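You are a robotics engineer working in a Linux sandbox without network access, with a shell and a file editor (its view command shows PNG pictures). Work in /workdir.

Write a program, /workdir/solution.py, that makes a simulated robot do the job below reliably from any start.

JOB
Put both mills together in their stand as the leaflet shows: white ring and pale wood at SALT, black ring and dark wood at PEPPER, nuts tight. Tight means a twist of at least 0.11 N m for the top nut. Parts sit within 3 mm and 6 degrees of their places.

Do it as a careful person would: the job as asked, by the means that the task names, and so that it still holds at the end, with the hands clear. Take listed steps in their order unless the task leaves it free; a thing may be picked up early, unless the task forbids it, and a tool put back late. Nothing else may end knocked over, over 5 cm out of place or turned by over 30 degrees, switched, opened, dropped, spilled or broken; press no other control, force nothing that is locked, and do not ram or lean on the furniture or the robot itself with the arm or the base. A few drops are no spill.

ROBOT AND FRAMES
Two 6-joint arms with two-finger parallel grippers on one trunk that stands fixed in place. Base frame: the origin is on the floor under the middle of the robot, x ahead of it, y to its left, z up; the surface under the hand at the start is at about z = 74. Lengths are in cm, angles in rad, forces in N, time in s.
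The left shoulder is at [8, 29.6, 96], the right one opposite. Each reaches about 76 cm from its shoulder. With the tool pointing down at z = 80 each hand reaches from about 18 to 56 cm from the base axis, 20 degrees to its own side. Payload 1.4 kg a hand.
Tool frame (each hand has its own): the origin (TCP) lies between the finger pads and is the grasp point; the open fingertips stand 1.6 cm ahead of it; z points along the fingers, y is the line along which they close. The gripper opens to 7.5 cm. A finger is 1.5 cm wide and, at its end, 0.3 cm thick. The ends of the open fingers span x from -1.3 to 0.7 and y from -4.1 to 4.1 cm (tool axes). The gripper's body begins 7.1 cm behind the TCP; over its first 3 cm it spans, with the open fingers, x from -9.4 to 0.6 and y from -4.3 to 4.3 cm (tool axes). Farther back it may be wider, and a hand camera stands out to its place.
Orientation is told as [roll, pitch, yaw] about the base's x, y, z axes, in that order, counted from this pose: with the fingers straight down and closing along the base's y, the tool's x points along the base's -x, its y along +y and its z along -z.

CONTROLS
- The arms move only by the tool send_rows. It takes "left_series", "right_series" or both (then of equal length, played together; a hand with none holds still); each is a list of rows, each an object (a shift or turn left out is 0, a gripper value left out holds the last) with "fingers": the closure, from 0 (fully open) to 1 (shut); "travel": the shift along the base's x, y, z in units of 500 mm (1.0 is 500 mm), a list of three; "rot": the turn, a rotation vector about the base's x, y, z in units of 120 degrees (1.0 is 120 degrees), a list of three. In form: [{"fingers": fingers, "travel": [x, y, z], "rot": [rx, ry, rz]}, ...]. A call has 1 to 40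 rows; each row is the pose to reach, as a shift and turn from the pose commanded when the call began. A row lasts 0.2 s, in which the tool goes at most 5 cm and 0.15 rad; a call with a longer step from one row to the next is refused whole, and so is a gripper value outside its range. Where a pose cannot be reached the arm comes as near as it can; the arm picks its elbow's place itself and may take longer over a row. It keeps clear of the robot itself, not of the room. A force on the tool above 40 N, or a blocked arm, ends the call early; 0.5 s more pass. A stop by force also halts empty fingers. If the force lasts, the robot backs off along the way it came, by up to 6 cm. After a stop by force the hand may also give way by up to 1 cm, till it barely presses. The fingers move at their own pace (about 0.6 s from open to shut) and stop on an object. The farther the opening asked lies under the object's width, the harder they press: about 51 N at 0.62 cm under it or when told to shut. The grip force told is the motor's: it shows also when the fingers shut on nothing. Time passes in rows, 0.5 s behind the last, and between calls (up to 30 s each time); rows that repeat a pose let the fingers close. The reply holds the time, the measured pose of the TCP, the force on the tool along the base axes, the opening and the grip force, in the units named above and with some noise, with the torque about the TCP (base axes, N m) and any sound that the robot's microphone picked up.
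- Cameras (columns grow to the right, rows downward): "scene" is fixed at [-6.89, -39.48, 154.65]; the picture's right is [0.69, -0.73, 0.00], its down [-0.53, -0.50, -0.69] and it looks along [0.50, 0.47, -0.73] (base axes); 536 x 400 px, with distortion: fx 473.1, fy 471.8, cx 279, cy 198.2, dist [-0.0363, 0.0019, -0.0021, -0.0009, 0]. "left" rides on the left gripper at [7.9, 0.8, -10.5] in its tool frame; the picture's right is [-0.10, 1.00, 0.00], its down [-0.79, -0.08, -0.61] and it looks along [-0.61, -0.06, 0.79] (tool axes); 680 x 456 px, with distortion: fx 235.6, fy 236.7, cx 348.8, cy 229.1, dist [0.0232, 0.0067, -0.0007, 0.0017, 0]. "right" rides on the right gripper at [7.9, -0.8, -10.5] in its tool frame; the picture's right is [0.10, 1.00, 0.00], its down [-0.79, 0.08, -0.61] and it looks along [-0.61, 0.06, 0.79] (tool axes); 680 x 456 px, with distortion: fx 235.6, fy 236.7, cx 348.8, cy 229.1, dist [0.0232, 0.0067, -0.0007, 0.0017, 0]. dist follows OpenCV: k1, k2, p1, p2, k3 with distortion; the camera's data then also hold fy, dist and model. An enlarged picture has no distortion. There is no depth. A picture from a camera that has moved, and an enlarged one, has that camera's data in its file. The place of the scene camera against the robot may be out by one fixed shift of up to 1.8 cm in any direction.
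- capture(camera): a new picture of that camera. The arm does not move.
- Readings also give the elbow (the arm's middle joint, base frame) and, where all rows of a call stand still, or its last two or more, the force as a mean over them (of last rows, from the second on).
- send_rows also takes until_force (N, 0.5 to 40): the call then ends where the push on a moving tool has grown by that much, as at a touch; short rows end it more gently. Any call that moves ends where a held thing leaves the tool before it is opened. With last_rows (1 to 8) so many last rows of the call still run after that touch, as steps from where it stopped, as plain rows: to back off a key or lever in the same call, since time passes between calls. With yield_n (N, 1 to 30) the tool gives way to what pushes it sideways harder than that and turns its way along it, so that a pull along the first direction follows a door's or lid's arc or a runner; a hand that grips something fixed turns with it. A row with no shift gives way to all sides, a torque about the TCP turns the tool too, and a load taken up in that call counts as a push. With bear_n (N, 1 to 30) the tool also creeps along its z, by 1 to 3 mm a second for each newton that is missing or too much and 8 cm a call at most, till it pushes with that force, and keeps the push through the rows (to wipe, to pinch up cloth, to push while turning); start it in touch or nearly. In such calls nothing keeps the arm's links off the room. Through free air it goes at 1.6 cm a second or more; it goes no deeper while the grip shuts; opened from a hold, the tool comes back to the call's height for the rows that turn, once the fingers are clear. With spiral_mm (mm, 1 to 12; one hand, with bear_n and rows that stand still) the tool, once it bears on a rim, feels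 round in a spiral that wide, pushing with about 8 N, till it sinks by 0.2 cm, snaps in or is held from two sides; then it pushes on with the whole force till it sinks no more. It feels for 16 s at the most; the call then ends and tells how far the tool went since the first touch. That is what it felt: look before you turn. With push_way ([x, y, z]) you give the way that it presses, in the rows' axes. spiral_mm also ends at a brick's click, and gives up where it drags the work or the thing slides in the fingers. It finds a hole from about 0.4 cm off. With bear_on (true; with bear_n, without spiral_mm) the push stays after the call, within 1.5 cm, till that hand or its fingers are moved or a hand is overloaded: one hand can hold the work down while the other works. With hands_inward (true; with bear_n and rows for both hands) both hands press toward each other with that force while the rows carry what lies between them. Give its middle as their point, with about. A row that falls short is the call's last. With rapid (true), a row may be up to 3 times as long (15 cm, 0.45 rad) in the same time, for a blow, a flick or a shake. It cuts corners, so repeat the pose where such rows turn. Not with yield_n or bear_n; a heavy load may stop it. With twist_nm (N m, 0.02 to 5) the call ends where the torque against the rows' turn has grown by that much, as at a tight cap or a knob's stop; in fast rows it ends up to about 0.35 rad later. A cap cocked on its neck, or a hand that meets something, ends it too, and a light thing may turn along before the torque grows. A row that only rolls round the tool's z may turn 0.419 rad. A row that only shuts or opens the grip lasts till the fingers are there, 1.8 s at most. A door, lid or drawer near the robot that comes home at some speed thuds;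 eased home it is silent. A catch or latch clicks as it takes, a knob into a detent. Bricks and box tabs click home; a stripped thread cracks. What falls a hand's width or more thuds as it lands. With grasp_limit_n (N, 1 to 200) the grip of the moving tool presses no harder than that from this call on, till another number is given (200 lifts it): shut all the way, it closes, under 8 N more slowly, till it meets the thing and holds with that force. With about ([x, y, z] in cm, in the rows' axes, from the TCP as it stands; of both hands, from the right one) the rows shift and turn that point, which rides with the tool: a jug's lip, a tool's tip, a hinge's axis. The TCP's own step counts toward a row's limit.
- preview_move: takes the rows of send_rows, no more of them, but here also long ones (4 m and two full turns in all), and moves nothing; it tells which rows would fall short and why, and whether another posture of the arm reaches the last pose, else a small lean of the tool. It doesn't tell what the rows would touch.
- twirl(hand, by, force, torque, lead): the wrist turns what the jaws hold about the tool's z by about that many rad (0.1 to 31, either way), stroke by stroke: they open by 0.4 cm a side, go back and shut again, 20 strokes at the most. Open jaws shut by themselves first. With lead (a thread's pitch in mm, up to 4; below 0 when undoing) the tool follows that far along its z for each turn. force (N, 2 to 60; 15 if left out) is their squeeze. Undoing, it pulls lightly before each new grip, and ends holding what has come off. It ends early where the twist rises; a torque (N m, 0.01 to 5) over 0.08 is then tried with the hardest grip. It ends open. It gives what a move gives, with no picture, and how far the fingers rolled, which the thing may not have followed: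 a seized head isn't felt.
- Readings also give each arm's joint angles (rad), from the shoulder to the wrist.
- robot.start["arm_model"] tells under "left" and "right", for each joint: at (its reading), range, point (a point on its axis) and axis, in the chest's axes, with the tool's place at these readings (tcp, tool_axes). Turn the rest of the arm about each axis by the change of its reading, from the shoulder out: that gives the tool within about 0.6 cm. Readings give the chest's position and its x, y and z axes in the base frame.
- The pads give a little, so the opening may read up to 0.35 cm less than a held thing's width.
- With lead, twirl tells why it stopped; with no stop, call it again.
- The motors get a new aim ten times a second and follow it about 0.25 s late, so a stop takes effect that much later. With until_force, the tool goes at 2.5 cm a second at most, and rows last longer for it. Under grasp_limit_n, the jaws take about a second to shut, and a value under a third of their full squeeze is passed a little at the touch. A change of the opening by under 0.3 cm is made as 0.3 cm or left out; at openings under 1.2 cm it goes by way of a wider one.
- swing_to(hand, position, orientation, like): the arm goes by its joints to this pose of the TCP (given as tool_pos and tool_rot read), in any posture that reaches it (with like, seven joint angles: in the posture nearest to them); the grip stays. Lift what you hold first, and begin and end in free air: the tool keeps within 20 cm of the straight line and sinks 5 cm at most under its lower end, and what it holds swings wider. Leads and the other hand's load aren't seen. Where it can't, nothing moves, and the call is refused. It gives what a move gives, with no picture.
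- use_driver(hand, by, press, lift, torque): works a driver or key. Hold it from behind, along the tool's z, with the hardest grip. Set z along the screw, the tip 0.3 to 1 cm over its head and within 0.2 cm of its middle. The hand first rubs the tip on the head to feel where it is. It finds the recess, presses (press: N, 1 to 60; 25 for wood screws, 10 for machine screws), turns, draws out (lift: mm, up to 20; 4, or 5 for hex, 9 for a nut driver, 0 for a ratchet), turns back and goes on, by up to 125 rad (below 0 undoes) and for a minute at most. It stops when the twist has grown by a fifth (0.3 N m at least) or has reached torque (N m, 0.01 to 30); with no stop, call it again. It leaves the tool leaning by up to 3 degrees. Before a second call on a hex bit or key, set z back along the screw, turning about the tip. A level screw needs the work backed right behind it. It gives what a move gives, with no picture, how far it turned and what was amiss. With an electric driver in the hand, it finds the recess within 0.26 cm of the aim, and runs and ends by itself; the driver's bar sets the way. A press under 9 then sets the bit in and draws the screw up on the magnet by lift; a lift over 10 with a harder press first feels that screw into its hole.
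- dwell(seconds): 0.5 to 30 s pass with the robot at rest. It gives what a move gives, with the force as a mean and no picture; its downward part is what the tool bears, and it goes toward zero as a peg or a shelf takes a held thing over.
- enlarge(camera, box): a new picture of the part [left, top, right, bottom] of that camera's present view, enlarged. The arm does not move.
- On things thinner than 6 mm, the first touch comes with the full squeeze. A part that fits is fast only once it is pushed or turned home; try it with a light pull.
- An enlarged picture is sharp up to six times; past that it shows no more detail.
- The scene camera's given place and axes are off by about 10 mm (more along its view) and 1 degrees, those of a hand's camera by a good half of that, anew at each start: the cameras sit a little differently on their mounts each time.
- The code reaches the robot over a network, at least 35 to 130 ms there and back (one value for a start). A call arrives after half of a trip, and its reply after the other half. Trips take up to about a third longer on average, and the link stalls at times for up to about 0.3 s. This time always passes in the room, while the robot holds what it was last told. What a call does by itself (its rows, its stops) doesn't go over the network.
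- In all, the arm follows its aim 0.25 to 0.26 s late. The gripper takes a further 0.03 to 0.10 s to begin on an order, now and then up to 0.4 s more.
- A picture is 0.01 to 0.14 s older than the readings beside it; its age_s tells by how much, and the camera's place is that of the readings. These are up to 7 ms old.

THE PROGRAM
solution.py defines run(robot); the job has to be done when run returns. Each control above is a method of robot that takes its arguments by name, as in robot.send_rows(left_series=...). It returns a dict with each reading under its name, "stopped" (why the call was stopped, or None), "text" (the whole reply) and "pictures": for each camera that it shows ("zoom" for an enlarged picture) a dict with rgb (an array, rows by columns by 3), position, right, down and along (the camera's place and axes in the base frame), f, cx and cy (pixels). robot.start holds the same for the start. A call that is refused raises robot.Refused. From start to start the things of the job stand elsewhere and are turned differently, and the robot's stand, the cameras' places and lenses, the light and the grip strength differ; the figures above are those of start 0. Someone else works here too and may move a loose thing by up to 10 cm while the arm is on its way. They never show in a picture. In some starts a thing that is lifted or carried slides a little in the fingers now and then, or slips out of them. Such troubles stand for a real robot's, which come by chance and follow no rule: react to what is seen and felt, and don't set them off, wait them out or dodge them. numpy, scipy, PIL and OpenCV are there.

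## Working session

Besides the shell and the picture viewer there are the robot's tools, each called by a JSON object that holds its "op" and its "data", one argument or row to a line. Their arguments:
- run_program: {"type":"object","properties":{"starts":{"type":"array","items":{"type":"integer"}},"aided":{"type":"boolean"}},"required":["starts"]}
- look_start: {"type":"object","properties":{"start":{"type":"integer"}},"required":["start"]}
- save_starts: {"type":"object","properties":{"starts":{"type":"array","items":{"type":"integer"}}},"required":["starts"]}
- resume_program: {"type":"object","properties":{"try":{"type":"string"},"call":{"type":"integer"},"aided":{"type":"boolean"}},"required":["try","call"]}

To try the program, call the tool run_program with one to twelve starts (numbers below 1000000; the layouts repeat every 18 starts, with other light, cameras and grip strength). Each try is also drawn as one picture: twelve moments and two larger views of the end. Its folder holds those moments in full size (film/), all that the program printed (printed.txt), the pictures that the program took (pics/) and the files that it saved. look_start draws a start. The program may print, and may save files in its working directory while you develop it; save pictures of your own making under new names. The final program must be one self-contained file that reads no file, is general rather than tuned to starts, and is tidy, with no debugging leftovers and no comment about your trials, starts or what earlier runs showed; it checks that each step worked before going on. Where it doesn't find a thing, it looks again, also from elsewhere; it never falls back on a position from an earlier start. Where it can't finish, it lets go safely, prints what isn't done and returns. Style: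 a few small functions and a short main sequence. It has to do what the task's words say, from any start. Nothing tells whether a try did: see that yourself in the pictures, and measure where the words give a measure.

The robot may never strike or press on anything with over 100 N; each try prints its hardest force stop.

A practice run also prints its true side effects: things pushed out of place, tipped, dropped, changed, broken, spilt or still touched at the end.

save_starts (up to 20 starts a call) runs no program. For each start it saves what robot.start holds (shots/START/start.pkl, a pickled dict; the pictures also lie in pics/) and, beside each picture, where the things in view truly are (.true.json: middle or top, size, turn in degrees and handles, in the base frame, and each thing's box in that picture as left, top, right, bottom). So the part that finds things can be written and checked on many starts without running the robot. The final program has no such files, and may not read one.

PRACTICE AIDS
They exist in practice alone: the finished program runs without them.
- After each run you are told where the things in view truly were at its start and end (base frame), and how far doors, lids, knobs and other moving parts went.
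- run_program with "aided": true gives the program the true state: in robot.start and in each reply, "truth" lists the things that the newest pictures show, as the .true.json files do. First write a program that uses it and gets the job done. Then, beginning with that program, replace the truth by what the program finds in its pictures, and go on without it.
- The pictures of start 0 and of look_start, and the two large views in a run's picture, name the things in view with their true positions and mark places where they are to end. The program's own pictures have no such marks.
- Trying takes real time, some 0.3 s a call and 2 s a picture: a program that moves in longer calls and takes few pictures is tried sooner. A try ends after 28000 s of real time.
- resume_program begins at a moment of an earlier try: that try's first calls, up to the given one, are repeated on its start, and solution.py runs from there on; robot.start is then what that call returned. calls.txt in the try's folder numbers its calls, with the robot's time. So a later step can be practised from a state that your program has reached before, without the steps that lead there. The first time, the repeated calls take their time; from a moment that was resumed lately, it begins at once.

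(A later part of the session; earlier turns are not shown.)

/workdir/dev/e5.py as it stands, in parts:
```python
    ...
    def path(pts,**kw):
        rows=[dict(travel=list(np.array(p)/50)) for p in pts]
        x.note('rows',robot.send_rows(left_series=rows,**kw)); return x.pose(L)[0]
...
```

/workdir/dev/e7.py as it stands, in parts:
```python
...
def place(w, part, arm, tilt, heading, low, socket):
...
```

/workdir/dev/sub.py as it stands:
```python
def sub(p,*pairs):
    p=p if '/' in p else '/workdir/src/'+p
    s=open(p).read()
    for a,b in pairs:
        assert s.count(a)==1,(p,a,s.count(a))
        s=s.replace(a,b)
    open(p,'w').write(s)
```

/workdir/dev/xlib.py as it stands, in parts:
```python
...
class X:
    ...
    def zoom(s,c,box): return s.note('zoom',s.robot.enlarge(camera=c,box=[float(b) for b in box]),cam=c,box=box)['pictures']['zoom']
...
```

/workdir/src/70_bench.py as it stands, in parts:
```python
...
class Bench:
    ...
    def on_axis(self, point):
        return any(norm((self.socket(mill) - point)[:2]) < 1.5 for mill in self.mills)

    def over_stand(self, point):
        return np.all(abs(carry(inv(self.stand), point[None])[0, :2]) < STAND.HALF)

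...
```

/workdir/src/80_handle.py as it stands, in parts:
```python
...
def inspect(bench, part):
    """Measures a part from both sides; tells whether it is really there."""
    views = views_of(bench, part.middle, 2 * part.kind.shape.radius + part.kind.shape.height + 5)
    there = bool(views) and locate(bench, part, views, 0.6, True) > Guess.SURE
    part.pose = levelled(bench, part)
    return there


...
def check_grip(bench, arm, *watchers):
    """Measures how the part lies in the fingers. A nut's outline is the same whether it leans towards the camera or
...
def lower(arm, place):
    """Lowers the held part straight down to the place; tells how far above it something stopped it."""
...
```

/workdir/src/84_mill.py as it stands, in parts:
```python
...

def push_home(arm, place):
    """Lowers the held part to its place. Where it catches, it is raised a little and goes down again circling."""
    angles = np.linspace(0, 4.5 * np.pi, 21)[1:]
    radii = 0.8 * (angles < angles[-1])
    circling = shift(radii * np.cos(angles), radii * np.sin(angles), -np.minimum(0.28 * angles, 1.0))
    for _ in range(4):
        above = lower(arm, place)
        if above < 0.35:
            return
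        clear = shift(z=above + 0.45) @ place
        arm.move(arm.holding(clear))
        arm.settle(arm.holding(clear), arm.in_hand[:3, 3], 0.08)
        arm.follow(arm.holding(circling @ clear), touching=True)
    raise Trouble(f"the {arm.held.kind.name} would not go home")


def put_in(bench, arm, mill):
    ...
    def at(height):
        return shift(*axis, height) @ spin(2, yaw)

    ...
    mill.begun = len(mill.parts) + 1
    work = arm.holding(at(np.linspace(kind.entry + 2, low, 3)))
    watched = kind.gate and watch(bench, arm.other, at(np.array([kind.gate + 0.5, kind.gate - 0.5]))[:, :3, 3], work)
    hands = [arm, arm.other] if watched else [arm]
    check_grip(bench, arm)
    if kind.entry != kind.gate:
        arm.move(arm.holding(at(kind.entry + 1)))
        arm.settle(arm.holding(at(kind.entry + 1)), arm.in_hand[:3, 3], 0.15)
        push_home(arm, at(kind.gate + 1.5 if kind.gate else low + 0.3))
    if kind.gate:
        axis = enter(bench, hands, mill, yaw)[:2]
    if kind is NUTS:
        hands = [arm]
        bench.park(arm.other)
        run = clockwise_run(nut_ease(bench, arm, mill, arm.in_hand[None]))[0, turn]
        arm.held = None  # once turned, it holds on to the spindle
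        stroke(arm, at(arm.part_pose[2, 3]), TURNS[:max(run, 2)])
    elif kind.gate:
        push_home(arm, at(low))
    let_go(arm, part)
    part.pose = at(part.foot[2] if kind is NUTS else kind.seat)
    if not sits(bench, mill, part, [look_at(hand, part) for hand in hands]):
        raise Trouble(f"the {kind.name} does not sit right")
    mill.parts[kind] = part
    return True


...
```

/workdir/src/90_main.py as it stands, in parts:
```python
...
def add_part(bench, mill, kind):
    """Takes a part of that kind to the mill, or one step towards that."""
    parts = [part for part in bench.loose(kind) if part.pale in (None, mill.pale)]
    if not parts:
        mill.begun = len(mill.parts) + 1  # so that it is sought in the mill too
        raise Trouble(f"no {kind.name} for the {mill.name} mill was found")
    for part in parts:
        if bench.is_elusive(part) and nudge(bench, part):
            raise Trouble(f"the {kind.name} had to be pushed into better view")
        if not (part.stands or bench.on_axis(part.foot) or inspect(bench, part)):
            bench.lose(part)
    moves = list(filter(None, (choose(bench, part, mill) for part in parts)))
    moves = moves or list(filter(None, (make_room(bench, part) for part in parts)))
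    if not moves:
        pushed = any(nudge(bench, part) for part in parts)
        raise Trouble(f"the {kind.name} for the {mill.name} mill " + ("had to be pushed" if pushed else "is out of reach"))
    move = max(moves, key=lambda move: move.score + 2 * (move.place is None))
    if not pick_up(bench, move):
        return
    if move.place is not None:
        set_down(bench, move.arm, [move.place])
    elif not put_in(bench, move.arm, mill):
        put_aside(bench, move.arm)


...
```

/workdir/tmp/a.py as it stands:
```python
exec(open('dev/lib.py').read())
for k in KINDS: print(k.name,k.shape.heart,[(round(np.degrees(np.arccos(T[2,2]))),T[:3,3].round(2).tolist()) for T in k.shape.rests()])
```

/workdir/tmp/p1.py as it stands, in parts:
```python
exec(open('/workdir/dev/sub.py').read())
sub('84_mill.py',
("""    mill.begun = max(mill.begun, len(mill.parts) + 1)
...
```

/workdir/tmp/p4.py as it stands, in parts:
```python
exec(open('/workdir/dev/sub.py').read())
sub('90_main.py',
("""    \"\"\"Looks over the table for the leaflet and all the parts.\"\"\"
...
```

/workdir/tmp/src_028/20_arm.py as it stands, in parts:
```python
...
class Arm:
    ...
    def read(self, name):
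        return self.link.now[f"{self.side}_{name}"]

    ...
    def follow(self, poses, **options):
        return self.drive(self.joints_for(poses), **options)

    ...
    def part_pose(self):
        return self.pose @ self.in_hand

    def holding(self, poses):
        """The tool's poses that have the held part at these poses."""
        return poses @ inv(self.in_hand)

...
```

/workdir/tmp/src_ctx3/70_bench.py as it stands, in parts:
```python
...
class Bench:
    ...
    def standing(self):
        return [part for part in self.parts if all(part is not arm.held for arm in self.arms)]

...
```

```bash
cd /workdir && grep -n "push_home" -r src dev | cut -c1-160; python3 - <<'EOF'
exec(open('/workdir/dev/sub.py').read())
sub('84_mill.py',
('''def push_home(arm, place):
    """Lowers the held part to its place. Where it catches, it is raised a little and goes down again circling."""''',
'''def push_home(bench, arm, place):
    """Lowers the held part to its place. Where it catches, it is raised a little and goes down again circling;
    if that is no help, it may only have slid in the fingers."""'''),
('''    for _ in range(4):
        above = lower(arm, place)
        if above < 0.35:''','''    for _ in range(4):
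        above = lower(arm, place)
        if above < 0.35:'''),
('''        arm.follow(arm.holding(circling @ clear), touching=True)
''','''        arm.follow(arm.holding(circling @ clear), touching=True)
        if arm.part_pose[2, 3] > place[2, 3] + above - 0.2:
            check_grip(bench, arm)
'''),
('push_home(arm, at(kind.gate + 1.5','push_home(bench, arm, at(kind.gate + 1.5'),
('push_home(arm, at(low))','push_home(bench, arm, at(low))'))
sub('90_main.py',
('''        if not (part.stands or bench.on_axis(part.foot) or inspect(bench, part)):
''','''        if not (part.stands and not bench.over_stand(part.foot) or bench.on_axis(part.foot) or inspect(bench, part)):
'''))
EOF
grep -n "def push_home" -A 20 src/84_mill.py; cat build.sh
```

```text
src/84_mill.py:73:def push_home(arm, place):
src/84_mill.py:112:        push_home(arm, at(kind.gate + 1.5 if kind.gate else low + 0.3))
src/84_mill.py:122:        push_home(arm, at(low))
73:def push_home(bench, arm, place):
74-    """Lowers the held part to its place. Where it catches, it is raised a little and goes down again circling;
75-    if that is no help, it may only have slid in the fingers."""
76-    angles = np.linspace(0, 4.5 * np.pi, 21)[1:]
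77-    radii = 0.8 * (angles < angles[-1])
78-    circling = shift(radii * np.cos(angles), radii * np.sin(angles), -np.minimum(0.28 * angles, 1.0))
79-    for _ in range(4):
80-        above = lower(arm, place)
81-        if above < 0.35:
82-            return
83-        clear = shift(z=above + 0.45) @ place
84-        arm.move(arm.holding(clear))
85-        arm.settle(arm.holding(clear), arm.in_hand[:3, 3], 0.08)
86-        arm.follow(arm.holding(circling @ clear), touching=True)
87-        if arm.part_pose[2, 3] > place[2, 3] + above - 0.2:
88-            check_grip(bench, arm)
89-    raise Trouble(f"the {arm.held.kind.name} would not go home")
90-
91-
92-def put_in(bench, arm, mill):
93-    """Puts the held part into the mill. Tells False if the hand can't, the way that it holds the part."""
#!/bin/bash
# ./build.sh            -> final solution ; ./build.sh dev/a.py dev/b.py -> dev build with extras appended
cd /workdir; cat src/*.py "$@" > solution.py; python3 -m py_compile solution.py && wc -l solution.py
```

```bash
cd /workdir
./build.sh dev/hooks.py && timeout 500 python3 dev/fake.py 13 30 2>&1 | tail -5; ./build.sh && python3 - <<'EOF'
import ast,re,collections
src=open('/workdir/solution.py').read(); t=ast.parse(src)
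names=collections.Counter(re.findall(r'[A-Za-z_]\w*',src))
defs=[n.name for n in ast.walk(t) if isinstance(n,(ast.FunctionDef,ast.ClassDef))]+[n.id for n in ast.walk(t) if isinstance(n,ast.Name) and isinstance(n.ctx,ast.Store)]+[a.asname or a.name.split('.')[0] for n in ast.walk(t) if isinstance(n,(ast.Import,ast.ImportFrom)) for a in n.names]
print('unused',sorted({d for d in defs if names[d]<2}))
print('long lines',sum(len(l)>130 for l in src.split('\n')), max(len(l) for l in src.split('\n')))
print([l for l in src.split('\n') if re.search(r'open\(|start \d|trial|debug|truth',l)])
EOF
head -30 solution.py
```

```text
2346 solution.py
The salt mill is together and tight.
The pepper mill is together and tight.
clock 747.2000000000006
2204 solution.py
unused ['__bool__']
long lines 10 138
[]
"""Puts a salt mill and a pepper mill together in their stand.

The hand cameras find the stand, and both arms are measured against it. Then spindles, rings, barrels, heads and nuts
go in, in the leaflet's order, each checked by sight, and the nuts are turned till the twist rises. Whenever a step
does not work, the table and the mills are looked over anew and the job goes on from what is seen."""
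from copy import copy
from itertools import islice, product
from types import SimpleNamespace

import cv2
import numpy as np
from scipy.linalg import block_diag
from scipy.optimize import least_squares
from scipy.spatial import ConvexHull, HalfspaceIntersection
from scipy.spatial.transform import Rotation

# Lengths are in cm and angles in rad. A pose is a 4 x 4 matrix; most helpers also take stacks of them.

TABLE = 74.0
UP = np.array([0.0, 0.0, 1.0])
rad = np.radians
inv = np.linalg.inv
norm = np.linalg.norm


def shift(x=0.0, y=0.0, z=0.0):
    xyz = np.stack(np.broadcast_arrays(x, y, z), -1)
    T = np.tile(np.eye(4), xyz.shape[:-1] + (1, 1))
    T[..., :3, 3] = xyz
    return T
```

```bash
cd /workdir && rm -rf tmp/src_033 && cp -r src tmp/src_033
```

```text
(no output)
```

{"op": "run_program", "data": {
  "starts": [200,201,202,203,204,205,206,207,208,209,210,211]
}}

```text
start 200: the program ran to its end; ended at 1218 s after 693 calls; force stops 0; side effects: none; picture: runs/033_start200/film.png
truly, at the start (base frame, cm): mill stand middle [39.6, 5.8, 75.0], turned -13.0 degrees; mill spindle middle [68.6, 30.4, 81.6], turned 48.0 degrees; grinding ring middle [38.7, -8.3, 74.8], turned 75.0 degrees; mill barrel middle [40.6, 51.1, 78.9], turned -111.0 degrees; mill head middle [36.0, -19.6, 76.2], turned -55.0 degrees; mill spindle middle [58.9, -20.0, 81.6], turned -55.0 degrees; grinding ring middle [31.6, 19.0, 74.8], turned -82.0 degrees; mill barrel middle [61.7, 9.3, 78.9], turned 132.0 degrees; mill head middle [58.5, 29.7, 76.2], turned 3.0 degrees; top nut middle [71.4, 37.5, 74.9], turned 27.0 degrees; top nut middle [55.7, -29.7, 74.9], turned -151.0 degrees
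truly, at the end (base frame, cm): mill stand middle [39.6, 5.8, 75.0], turned -13.0 degrees; mill spindle middle [45.4, 5.1, 82.8], turned -14.0 degrees; grinding ring middle [34.1, 7.8, 77.1], turned 82.0 degrees; mill barrel middle [34.2, 7.8, 80.9], turned 168.0 degrees; mill head middle [34.1, 7.8, 87.2], turned -39.0 degrees; mill spindle middle [34.1, 7.7, 82.8], turned -14.0 degrees; grinding ring middle [45.4, 5.1, 77.1], turned -85.0 degrees; mill barrel middle [45.4, 5.0, 80.9], turned 89.0 degrees; mill head middle [45.4, 5.1, 87.2], turned -41.0 degrees; top nut middle [45.4, 5.1, 90.3], turned -22.0 degrees; top nut middle [34.1, 7.7, 90.3], turned -118.0 degrees
The salt mill is together and tight.
The pepper mill is together and tight.

start 201: the program ran to its end; ended at 1531 s after 895 calls; force stops 0; side effects: none; picture: runs/033_start201/film.png
truly, at the start (base frame, cm): mill stand middle [55.3, 17.3, 75.0], turned -11.0 degrees; mill spindle middle [34.2, 48.5, 81.6], turned 54.0 degrees; grinding ring middle [34.3, 3.6, 74.8], turned 55.0 degrees; mill barrel middle [70.5, 31.6, 78.9], turned -90.0 degrees; mill head middle [51.2, -10.6, 76.2], turned -175.0 degrees; mill spindle middle [39.4, 12.3, 81.6], turned 154.0 degrees; grinding ring middle [37.0, 21.1, 74.8], turned 67.0 degrees; mill barrel middle [49.9, 3.6, 78.9], turned 162.0 degrees; mill head middle [39.0, 30.3, 76.2], turned 89.0 degrees; top nut middle [53.8, 29.9, 74.9], turned 126.0 degrees; top nut middle [62.2, -14.9, 74.9], turned -83.0 degrees
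truly, at the end (base frame, cm): mill stand middle [55.3, 17.3, 75.0], turned -11.0 degrees; mill spindle middle [61.0, 16.9, 82.8], turned -12.0 degrees; grinding ring middle [49.7, 19.1, 77.1], turned 92.0 degrees; mill barrel middle [49.8, 19.1, 80.9], turned -102.0 degrees; mill head middle [49.7, 19.1, 87.2], turned -144.0 degrees; mill spindle middle [49.7, 19.0, 82.8], turned 171.0 degrees; grinding ring middle [61.0, 16.8, 77.1], turned -18.0 degrees; mill barrel middle [61.0, 16.7, 80.9], turned 147.0 degrees; mill head middle [61.0, 16.8, 87.2], turned -97.0 degrees; top nut middle [49.7, 19.0, 90.3], turned 95.0 degrees; top nut middle [61.0, 16.9, 90.3], turned -8.0 degrees
Looking again: the head is not where it was.
The salt mill is together and tight.
The pepper mill is together and tight.

start 202: the program ran to its end; ended at 1474 s after 869 calls; force stops 0; side effects: none; picture: runs/033_start202/film.png
truly, at the start (base frame, cm): mill stand middle [56.9, 5.7, 75.0], turned -90.0 degrees; mill spindle middle [42.8, 35.9, 81.6], turned 163.0 degrees; grinding ring middle [43.7, -11.1, 74.8], turned 70.0 degrees; mill barrel middle [67.1, 34.1, 78.9], turned -117.0 degrees; mill head middle [75.8, -31.8, 76.2], turned 75.0 degrees; mill spindle middle [44.9, -26.4, 81.6], turned 103.0 degrees; grinding ring middle [49.2, 32.6, 74.8], turned -155.0 degrees; mill barrel middle [41.4, 13.9, 78.9], turned -104.0 degrees; mill head middle [49.9, 51.1, 76.2], turned -148.0 degrees; top nut middle [59.3, 20.3, 74.9], turned 115.0 degrees; top nut middle [52.6, -25.6, 74.9], turned -62.0 degrees
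truly, at the end (base frame, cm): mill stand middle [56.9, 5.7, 75.0], turned -90.0 degrees; mill spindle middle [57.4, 11.5, 82.8], turned 180.0 degrees; grinding ring middle [57.3, 11.6, 77.1], turned 86.0 degrees; mill barrel middle [57.4, 11.5, 80.9], turned -155.0 degrees; mill head middle [57.4, 11.6, 87.2], turned 113.0 degrees; mill spindle middle [57.4, -0.1, 82.8], turned 90.0 degrees; grinding ring middle [57.4, -0.1, 77.1], turned 171.0 degrees; mill barrel middle [57.5, -0.1, 80.9], turned -140.0 degrees; mill head middle [57.5, 0.0, 87.2], turned 152.0 degrees; top nut middle [57.4, 11.5, 90.3], turned 178.0 degrees; top nut middle [57.4, -0.1, 90.3], turned -39.0 degrees
Looking again: the head is not where it was.
The salt mill is together and tight.
The pepper mill is together and tight.

start 203: the program ran to its end; ended at 1294 s after 781 calls; force stops 0; side effects: none; picture: runs/033_start203/film.png
truly, at the start (base frame, cm): mill stand middle [46.3, 6.1, 75.0], turned 168.0 degrees; mill spindle middle [61.5, -6.2, 81.6], turned -88.0 degrees; grinding ring middle [29.7, -2.9, 74.8], turned -74.0 degrees; mill barrel middle [49.9, 39.5, 78.9], turned -132.0 degrees; mill head middle [64.7, 8.9, 76.2], turned -74.0 degrees; mill spindle middle [64.0, -16.7, 81.6], turned -164.0 degrees; grinding ring middle [29.4, 11.7, 74.8], turned 82.0 degrees; mill barrel middle [49.3, -10.7, 78.9], turned -28.0 degrees; mill head middle [49.7, 29.7, 76.2], turned -33.0 degrees; top nut middle [60.2, 31.9, 74.9], turned 139.0 degrees; top nut middle [47.8, -36.1, 74.9], turned 105.0 degrees
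truly, at the end (base frame, cm): mill stand middle [46.3, 6.1, 75.0], turned 168.0 degrees; grinding ring middle [51.8, 4.3, 77.1], turned -100.0 degrees; mill barrel middle [51.9, 4.3, 80.9], turned 141.0 degrees; mill head middle [51.8, 4.4, 87.2], turned -68.0 degrees; mill spindle middle [51.8, 4.3, 82.8], turned 170.0 degrees; grinding ring middle [40.5, 6.7, 77.1], turned 53.0 degrees; mill barrel middle [40.6, 6.8, 80.9], turned -6.0 degrees; mill head middle [40.6, 6.7, 87.2], turned -70.0 degrees; top nut middle [51.8, 4.3, 90.3], turned 115.0 degrees; top nut middle [40.5, 6.7, 90.3], turned 170.0 degrees
Looking again: the barrel is not where it was.
The salt mill is together and tight.
The pepper mill is together and tight.

start 204: the program ran to its end; ended at 1288 s after 778 calls; force stops 0; side effects: none; picture: runs/033_start204/film.png
truly, at the start (base frame, cm): mill stand middle [53.1, 3.9, 75.0], turned 9.0 degrees; mill spindle middle [66.6, -9.6, 81.6], turned -64.0 degrees; grinding ring middle [28.9, 1.6, 74.8], turned -1.0 degrees; mill barrel middle [50.5, 43.2, 78.9], turned -43.0 degrees; mill head middle [63.8, -34.7, 76.2], turned 70.0 degrees; mill spindle middle [33.2, 11.4, 81.6], turned -158.0 degrees; grinding ring middle [48.7, 20.3, 74.8], turned 85.0 degrees; mill barrel middle [63.9, -22.5, 78.9], turned 42.0 degrees; mill head middle [40.1, 20.6, 76.2], turned 123.0 degrees; top nut middle [58.6, 34.2, 74.9], turned 163.0 degrees; top nut middle [52.8, -13.1, 74.9], turned 80.0 degrees
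truly, at the end (base frame, cm): mill stand middle [53.1, 3.9, 75.0], turned 9.0 degrees; grinding ring middle [47.3, 3.6, 77.1], turned -37.0 degrees; mill barrel middle [47.4, 3.6, 80.9], turned -99.0 degrees; mill head middle [47.3, 3.6, 87.2], turned 117.0 degrees; mill spindle middle [47.3, 3.6, 82.8], turned -170.0 degrees; grinding ring middle [58.8, 5.4, 77.1], turned 66.0 degrees; mill barrel middle [58.8, 5.4, 80.9], turned 88.0 degrees; mill head middle [58.7, 5.5, 87.2], turned 105.0 degrees; top nut middle [47.3, 3.6, 90.3], turned 110.0 degrees; top nut middle [58.7, 5.5, 90.3], turned 75.0 degrees
The salt mill is together and tight.
The pepper mill is together and tight.

start 205: the program ran to its end; ended at 1484 s after 851 calls; force stops 0; side effects: none; picture: runs/033_start205/film.png
truly, at the start (base frame, cm): mill stand middle [54.8, 6.5, 75.0], turned -93.0 degrees; mill spindle middle [38.6, 12.4, 81.6], turned 9.0 degrees; grinding ring middle [31.3, -11.0, 74.8], turned -37.0 degrees; mill barrel middle [67.2, 17.2, 78.9], turned -67.0 degrees; mill head middle [50.6, -31.7, 76.2], turned 72.0 degrees; mill spindle middle [29.5, -21.2, 81.6], turned -24.0 degrees; grinding ring middle [52.0, 24.4, 74.8], turned -25.0 degrees; mill barrel middle [68.1, -4.0, 78.9], turned -44.0 degrees; mill head middle [50.0, 34.6, 76.2], turned 128.0 degrees; top nut middle [68.0, 24.3, 74.9], turned 172.0 degrees; top nut middle [58.6, -17.6, 74.9], turned -153.0 degrees
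truly, at the end (base frame, cm): mill stand middle [54.8, 6.5, 75.0], turned -93.0 degrees; mill spindle middle [55.6, 12.3, 82.8], turned -3.0 degrees; grinding ring middle [55.6, 12.3, 77.1], turned 1.0 degrees; mill barrel middle [55.7, 12.2, 80.9], turned -63.0 degrees; mill head middle [55.7, 12.3, 87.2], turned -158.0 degrees; mill barrel middle [55.1, 0.6, 80.9], turned -37.0 degrees; mill head middle [55.0, 0.6, 87.2], turned 83.0 degrees; top nut middle [55.6, 12.3, 90.3], turned 159.0 degrees; top nut middle [55.0, 0.7, 90.3], turned -127.0 degrees
Looking again: the head is not where it was.
The salt mill is together and tight.
The pepper mill is together and tight.

start 206: the program ran to its end; ended at 1373 s after 850 calls; force stops 0; side effects: none; picture: runs/033_start206/film.png
truly, at the start (base frame, cm): mill stand middle [54.0, 2.2, 75.0], turned -41.0 degrees; mill spindle middle [49.3, 18.1, 81.6], turned 61.0 degrees; grinding ring middle [35.4, -3.1, 74.8], turned -97.0 degrees; mill barrel middle [54.4, 25.9, 78.9], turned 109.0 degrees; mill head middle [34.2, 13.4, 76.2], turned 78.0 degrees; mill spindle middle [64.2, 26.3, 81.6], turned -110.0 degrees; grinding ring middle [26.8, 16.6, 74.8], turned -65.0 degrees; mill barrel middle [54.2, -31.8, 78.9], turned -160.0 degrees; mill head middle [43.0, 37.1, 76.2], turned 151.0 degrees; top nut middle [70.5, 38.7, 74.9], turned -10.0 degrees; top nut middle [59.0, -18.7, 74.9], turned -114.0 degrees
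truly, at the end (base frame, cm): mill stand middle [54.0, 2.1, 75.0], turned -41.0 degrees; mill spindle middle [50.0, 6.4, 82.8], turned 52.0 degrees; grinding ring middle [49.9, 6.4, 77.1], turned -75.0 degrees; mill barrel middle [49.9, 6.4, 80.9], turned 86.0 degrees; mill head middle [49.9, 6.4, 87.2], turned 92.0 degrees; mill spindle middle [58.7, -1.2, 82.8], turned -129.0 degrees; grinding ring middle [58.8, -1.2, 77.1], turned -14.0 degrees; mill barrel middle [58.8, -1.3, 80.9], turned -144.0 degrees; mill head middle [58.8, -1.2, 87.2], turned 105.0 degrees; top nut middle [50.0, 6.4, 90.3], turned -62.0 degrees; top nut middle [58.7, -1.2, 90.3], turned -97.0 degrees
The salt mill is together and tight.
The pepper mill is together and tight.

start 207: the program ran to its end; ended at 1521 s after 837 calls; force stops 0; side effects: none; picture: runs/033_start207/film.png
truly, at the start (base frame, cm): mill stand middle [50.5, 11.2, 75.0], turned -89.0 degrees; mill spindle middle [35.8, 26.9, 81.6], turned -131.0 degrees; grinding ring middle [42.3, -8.4, 74.8], turned 77.0 degrees; mill barrel middle [64.2, 11.3, 78.9], turned -146.0 degrees; mill head middle [67.9, -7.3, 76.2], turned 72.0 degrees; mill spindle middle [52.9, -11.7, 81.6], turned 160.0 degrees; grinding ring middle [55.7, 33.4, 74.8], turned 25.0 degrees; mill barrel middle [36.4, 18.9, 78.9], turned 140.0 degrees; mill head middle [43.7, 49.5, 76.2], turned 77.0 degrees; top nut middle [44.6, 25.9, 74.9], turned -134.0 degrees; top nut middle [70.3, 2.6, 74.9], turned -80.0 degrees
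truly, at the end (base frame, cm): mill stand middle [50.5, 11.2, 75.0], turned -89.0 degrees; mill spindle middle [51.0, 17.1, 82.8], turned -179.0 degrees; grinding ring middle [51.0, 17.2, 77.1], turned 72.0 degrees; mill barrel middle [51.1, 17.2, 80.9], turned 162.0 degrees; mill head middle [51.0, 17.2, 87.2], turned 99.0 degrees; mill spindle middle [51.2, 5.5, 82.8], turned -179.0 degrees; mill barrel middle [51.3, 5.4, 80.9], turned 148.0 degrees; mill head middle [51.2, 5.5, 87.2], turned 26.0 degrees; top nut middle [51.0, 17.1, 90.3], turned -100.0 degrees; top nut middle [51.2, 5.5, 90.3], turned -71.0 degrees
Looking again: the left arm was stopped (stopped in row 4 (left hand): the held thing left the tool; the commanded pose is now the measured one).
Looking again: the left arm was stopped (stopped in row 1 (left hand): the held thing left the tool; the commanded pose is now the measured one).
The salt mill is together and tight.
The pepper mill is together and tight.

start 208: the program ran to its end; ended at 1345 s after 786 calls; force stops 0; side effects: none; picture: runs/033_start208/film.png
truly, at the start (base frame, cm): mill stand middle [51.7, 20.1, 75.0], turned -81.0 degrees; mill spindle middle [64.4, 29.0, 81.6], turned -77.0 degrees; grinding ring middle [32.1, 22.2, 74.8], turned 25.0 degrees; mill barrel middle [59.0, 54.3, 78.9], turned -62.0 degrees; mill head middle [47.2, -8.3, 76.2], turned -34.0 degrees; mill spindle middle [33.9, 12.9, 81.6], turned -139.0 degrees; grinding ring middle [31.9, 30.6, 74.8], turned -64.0 degrees; mill barrel middle [57.1, -6.9, 78.9], turned -70.0 degrees; mill head middle [45.3, 42.8, 76.2], turned -20.0 degrees; top nut middle [60.7, 44.3, 74.9], turned -72.0 degrees; top nut middle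 [64.5, 2.1, 74.9], turned -26.0 degrees
truly, at the end (base frame, cm): mill stand middle [51.7, 20.1, 75.0], turned -81.0 degrees; mill spindle middle [51.4, 26.0, 82.8], turned -83.0 degrees; grinding ring middle [51.3, 26.0, 77.1], turned 77.0 degrees; mill barrel middle [51.3, 26.1, 80.9], turned -93.0 degrees; mill head middle [51.4, 26.0, 87.2], turned 4.0 degrees; mill spindle middle [53.2, 14.5, 82.8], turned -79.0 degrees; grinding ring middle [53.3, 14.5, 77.1], turned -140.0 degrees; mill barrel middle [53.4, 14.5, 80.9], turned -58.0 degrees; mill head middle [53.3, 14.6, 87.2], turned -58.0 degrees; top nut middle [51.4, 26.0, 90.3], turned -110.0 degrees; top nut middle [53.2, 14.5, 90.3], turned -60.0 degrees
Looking again: the left arm was stopped (stopped in row 4 (left hand): the held thing left the tool; the commanded pose is now the measured one).
The salt mill is together and tight.
The pepper mill is together and tight.

start 209: the program ran to its end; ended at 1512 s after 888 calls; force stops 0; side effects: none; picture: runs/033_start209/film.png
truly, at the start (base frame, cm): mill stand middle [56.4, 13.1, 75.0], turned -101.0 degrees; mill spindle middle [68.3, 9.2, 81.6], turned 96.0 degrees; grinding ring middle [47.7, -13.9, 74.8], turned -54.0 degrees; mill barrel middle [39.1, 13.3, 78.9], turned -99.0 degrees; mill head middle [55.6, -11.9, 76.2], turned 144.0 degrees; mill spindle middle [67.8, -7.5, 81.6], turned -45.0 degrees; grinding ring middle [57.6, 29.7, 74.8], turned -57.0 degrees; mill barrel middle [43.1, -25.1, 78.9], turned 25.0 degrees; mill head middle [35.9, 41.4, 76.2], turned 93.0 degrees; top nut middle [79.7, 32.4, 74.9], turned 170.0 degrees; top nut middle [56.5, -21.8, 74.9], turned -117.0 degrees
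truly, at the end (base frame, cm): mill stand middle [56.5, 13.1, 75.0], turned -101.0 degrees; mill spindle middle [58.1, 18.7, 82.8], turned 78.0 degrees; grinding ring middle [58.1, 18.8, 77.1], turned -29.0 degrees; mill barrel middle [58.2, 18.8, 80.9], turned -54.0 degrees; mill head middle [58.1, 18.8, 87.2], turned 174.0 degrees; grinding ring middle [56.0, 7.3, 77.1], turned -48.0 degrees; mill barrel middle [56.1, 7.3, 80.9], turned 45.0 degrees; mill head middle [56.0, 7.3, 87.2], turned 30.0 degrees; top nut middle [58.1, 18.7, 90.3], turned 126.0 degrees; top nut middle [55.9, 7.3, 90.3], turned -94.0 degrees
Looking again: the barrel is not where it was.
The salt mill is together and tight.
The pepper mill is together and tight.

start 210: the program ran to its end; ended at 1333 s after 800 calls; force stops 0; side effects: none; picture: runs/033_start210/film.png
truly, at the start (base frame, cm): mill stand middle [45.0, -3.5, 75.0], turned -1.0 degrees; mill spindle middle [38.8, 18.8, 81.6], turned -36.0 degrees; grinding ring middle [45.4, -22.0, 74.8], turned -95.0 degrees; mill barrel middle [66.3, 10.5, 78.9], turned 12.0 degrees; mill head middle [68.9, -14.4, 76.2], turned 103.0 degrees; mill spindle middle [47.1, -32.0, 81.6], turned -116.0 degrees; grinding ring middle [32.6, 9.1, 74.8], turned -52.0 degrees; mill barrel middle [60.0, -17.1, 78.9], turned -139.0 degrees; mill head middle [58.9, 41.8, 76.2], turned -67.0 degrees; top nut middle [51.1, 22.2, 74.9], turned -27.0 degrees; top nut middle [57.3, -40.1, 74.9], turned 168.0 degrees
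truly, at the end (base frame, cm): mill stand middle [45.0, -3.5, 75.0], turned -1.0 degrees; mill spindle middle [39.2, -2.7, 82.8], turned -1.0 degrees; grinding ring middle [39.3, -2.7, 77.1], turned -65.0 degrees; mill head middle [39.2, -2.7, 87.2], turned 125.0 degrees; grinding ring middle [50.8, -3.0, 77.1], turned -51.0 degrees; mill barrel middle [50.8, -3.0, 80.9], turned -96.0 degrees; mill head middle [50.7, -3.0, 87.2], turned -121.0 degrees; top nut middle [39.2, -2.7, 90.3], turned -76.0 degrees; top nut middle [50.7, -3.0, 90.3], turned -138.0 degrees
Looking again: the spindle's foot was not made out.
The salt mill is together and tight.
The pepper mill is together and tight.

start 211: the program ran to its end; ended at 1492 s after 780 calls; force stops 0; side effects: none; picture: runs/033_start211/film.png
truly, at the start (base frame, cm): mill stand middle [46.1, -23.1, 75.0], turned 125.0 degrees; mill spindle middle [40.3, -33.6, 81.6], turned 88.0 degrees; grinding ring middle [28.5, -17.1, 74.8], turned -19.0 degrees; mill barrel middle [66.7, -18.1, 78.9], turned 173.0 degrees; mill head middle [41.6, -49.4, 76.2], turned -112.0 degrees; mill spindle middle [22.7, -45.0, 81.6], turned 54.0 degrees; grinding ring middle [47.4, 1.8, 74.8], turned 100.0 degrees; mill barrel middle [13.6, -56.7, 76.5], turned -174.0 degrees; mill head middle [56.6, -8.6, 76.2], turned -67.0 degrees; top nut middle [78.1, -18.1, 74.9], turned -116.0 degrees; top nut middle [46.8, -62.8, 74.9], turned -135.0 degrees
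truly, at the end (base frame, cm): mill stand middle [46.1, -23.1, 75.0], turned 125.0 degrees; mill spindle middle [48.9, -28.1, 82.8], turned 123.0 degrees; grinding ring middle [49.0, -28.2, 77.1], turned -86.0 degrees; mill barrel middle [49.0, -28.2, 80.9], turned 159.0 degrees; mill head middle [48.9, -28.1, 87.2], turned -87.0 degrees; mill spindle middle [42.3, -18.7, 82.8], turned -143.0 degrees; grinding ring middle [42.3, -18.7, 77.1], turned 75.0 degrees; mill barrel middle [42.4, -18.7, 80.9], turned 127.0 degrees; mill head middle [42.4, -18.7, 87.2], turned -52.0 degrees; top nut middle [42.3, -18.7, 90.3], turned -82.0 degrees; top nut middle [48.9, -28.1, 90.3], turned -169.0 degrees
The salt mill is together and tight.
The pepper mill is together and tight.
```

```bash
cd /workdir; ls runs/033_start200 runs/033_start200/film; ls runs/033_start200/pics | tail -8; cat dev/pics.py
```

```text
runs/033_start200:
calls.txt
film
film.png
pics
printed.txt
solution.py

runs/033_start200/film:
00_0s.png
01_45s.png
02_92s.png
03_132s.png
04_200s.png
05_281s.png
06_396s.png
07_549s.png
08_763s.png
09_893s.png
10_1047s.png
11_1218s.png
739_zoom.json
739_zoom.png
742_zoom.json
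742_zoom.png
745_zoom.json
745_zoom.png
748_zoom.json
748_zoom.png
"""python3 dev/pics.py RUN first last [cols scale] : raw pictures of a try (numbers as in the log: the nth picture)"""
exec(open('/workdir/dev/lib.py').read())
d='/workdir/runs/'+sys.argv[1].replace('/','_start')
F=[f for f in sorted(glob.glob(d+'/pics/*.png'),key=lambda f:int(os.path.basename(f).split('_')[0])) if not os.path.basename(f).startswith('000')]
C=[l.split() for l in open(d+'/calls.txt') if 'enlarge' in l or 'capture' in l]
idx=[int(x) for x in sys.argv[2].split(',')] if ',' in sys.argv[2] else range(int(sys.argv[2]),int(sys.argv[3]))
idx=[i%len(F) for i in idx]
sheet([label(cv2.imread(F[i]),f'p{i} call {C[i][0]} t{C[i][1]}') for i in idx],'/workdir/tmp/a.png',int(sys.argv[4]) if len(sys.argv)>4 else 4,float(sys.argv[5]) if len(sys.argv)>5 else .55)
print(len(F),len(C))
```

View /workdir/runs/033_start210/film.png

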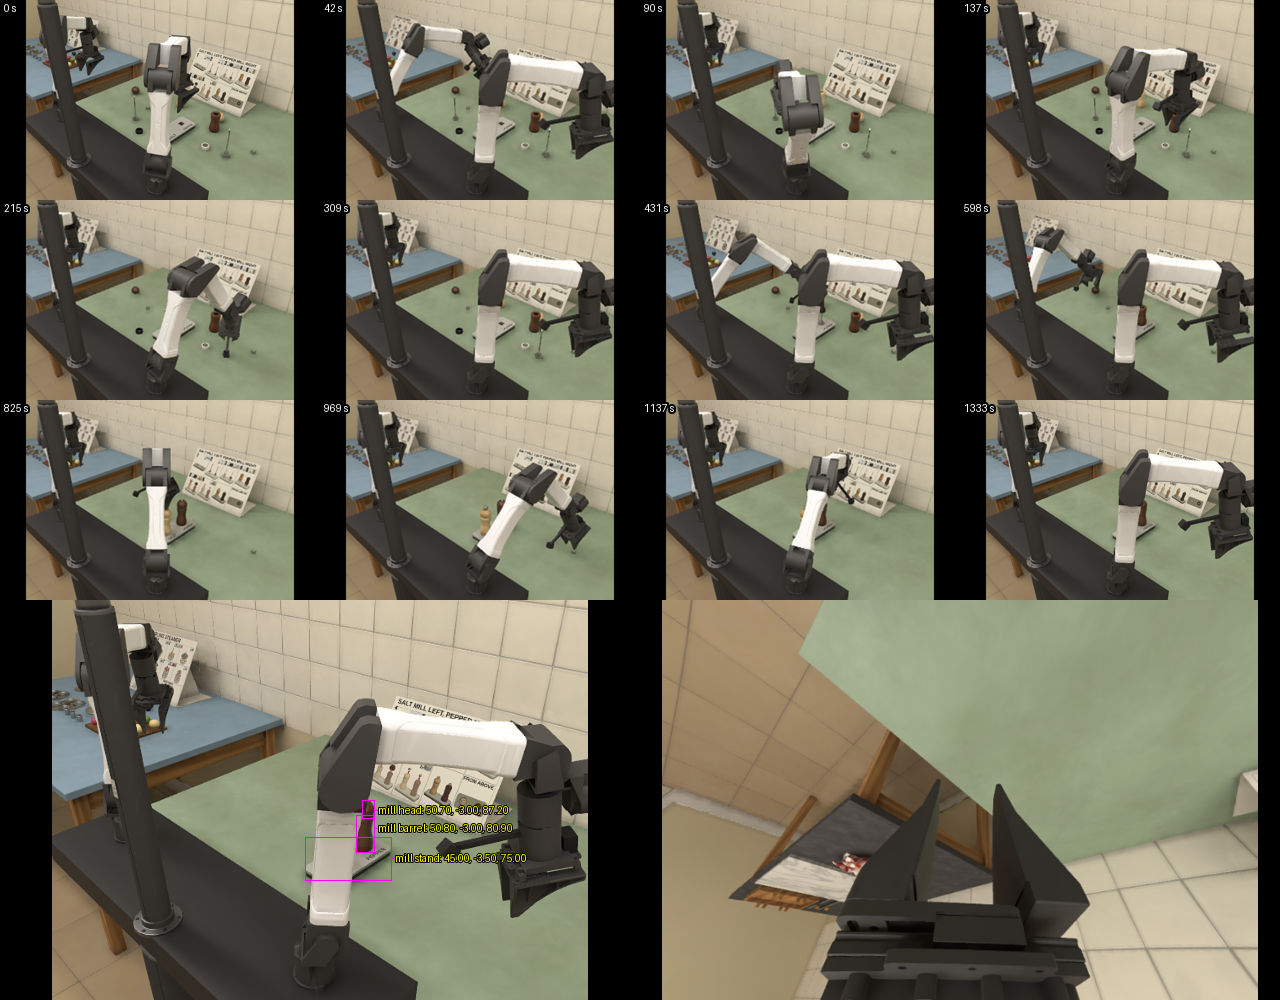

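```bash
cd /workdir && cat > dev/ends.py <<'EOF'
"""python3 dev/ends.py RUN : for each try, the scene's last frame round the stand"""
import sys,glob,os,cv2,json,numpy as np
run=sys.argv[1]; tiles=[]
for d in sorted(glob.glob(f'/workdir/runs/{run}_start*')):
    F=[f for f in sorted(glob.glob(d+'/pics/*zoom.png'),key=lambda f:int(os.path.basename(f).split('_')[0]))]
    last=cv2.imread(sorted(glob.glob(d+'/film/*.png'))[-1])
    row=[cv2.resize(last,(402,300))]+[cv2.resize(cv2.rotate(cv2.imread(f),cv2.ROTATE_180),(224,150)) for f in F[-4:]]
    t=np.hstack([row[0],np.vstack([row[1],row[3]])]); cv2.putText(t,d.split('start')[-1],(4,20),0,.7,(0,255,255),2); tiles.append(t)
while len(tiles)%3: tiles.append(tiles[0]*0)
cv2.imwrite('/workdir/tmp/a.png',np.vstack([np.hstack(tiles[i:i+3]) for i in range(0,len(tiles),3)]))
EOF
python3 dev/ends.py 033; cat runs/033_start200/calls.txt | tail -5; cat runs/033_start200/pics/748_zoom.json
```

```text
689 1200.4 s enlarge
690 1205.6 s send_rows
691 1212.0 s send_rows
692 1212.0 s enlarge
693 1217.8 s send_rows
{"position": [24.04, -1.71, 94.9], "right": [-0.2595, 0.9625, -0.0796], "down": [-0.2671, 0.0077, 0.9636], "along": [0.9281, 0.2713, 0.2551], "f": 1284.2, "cx": 226.0, "cy": 783.4, "age_s": 0.032}
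```

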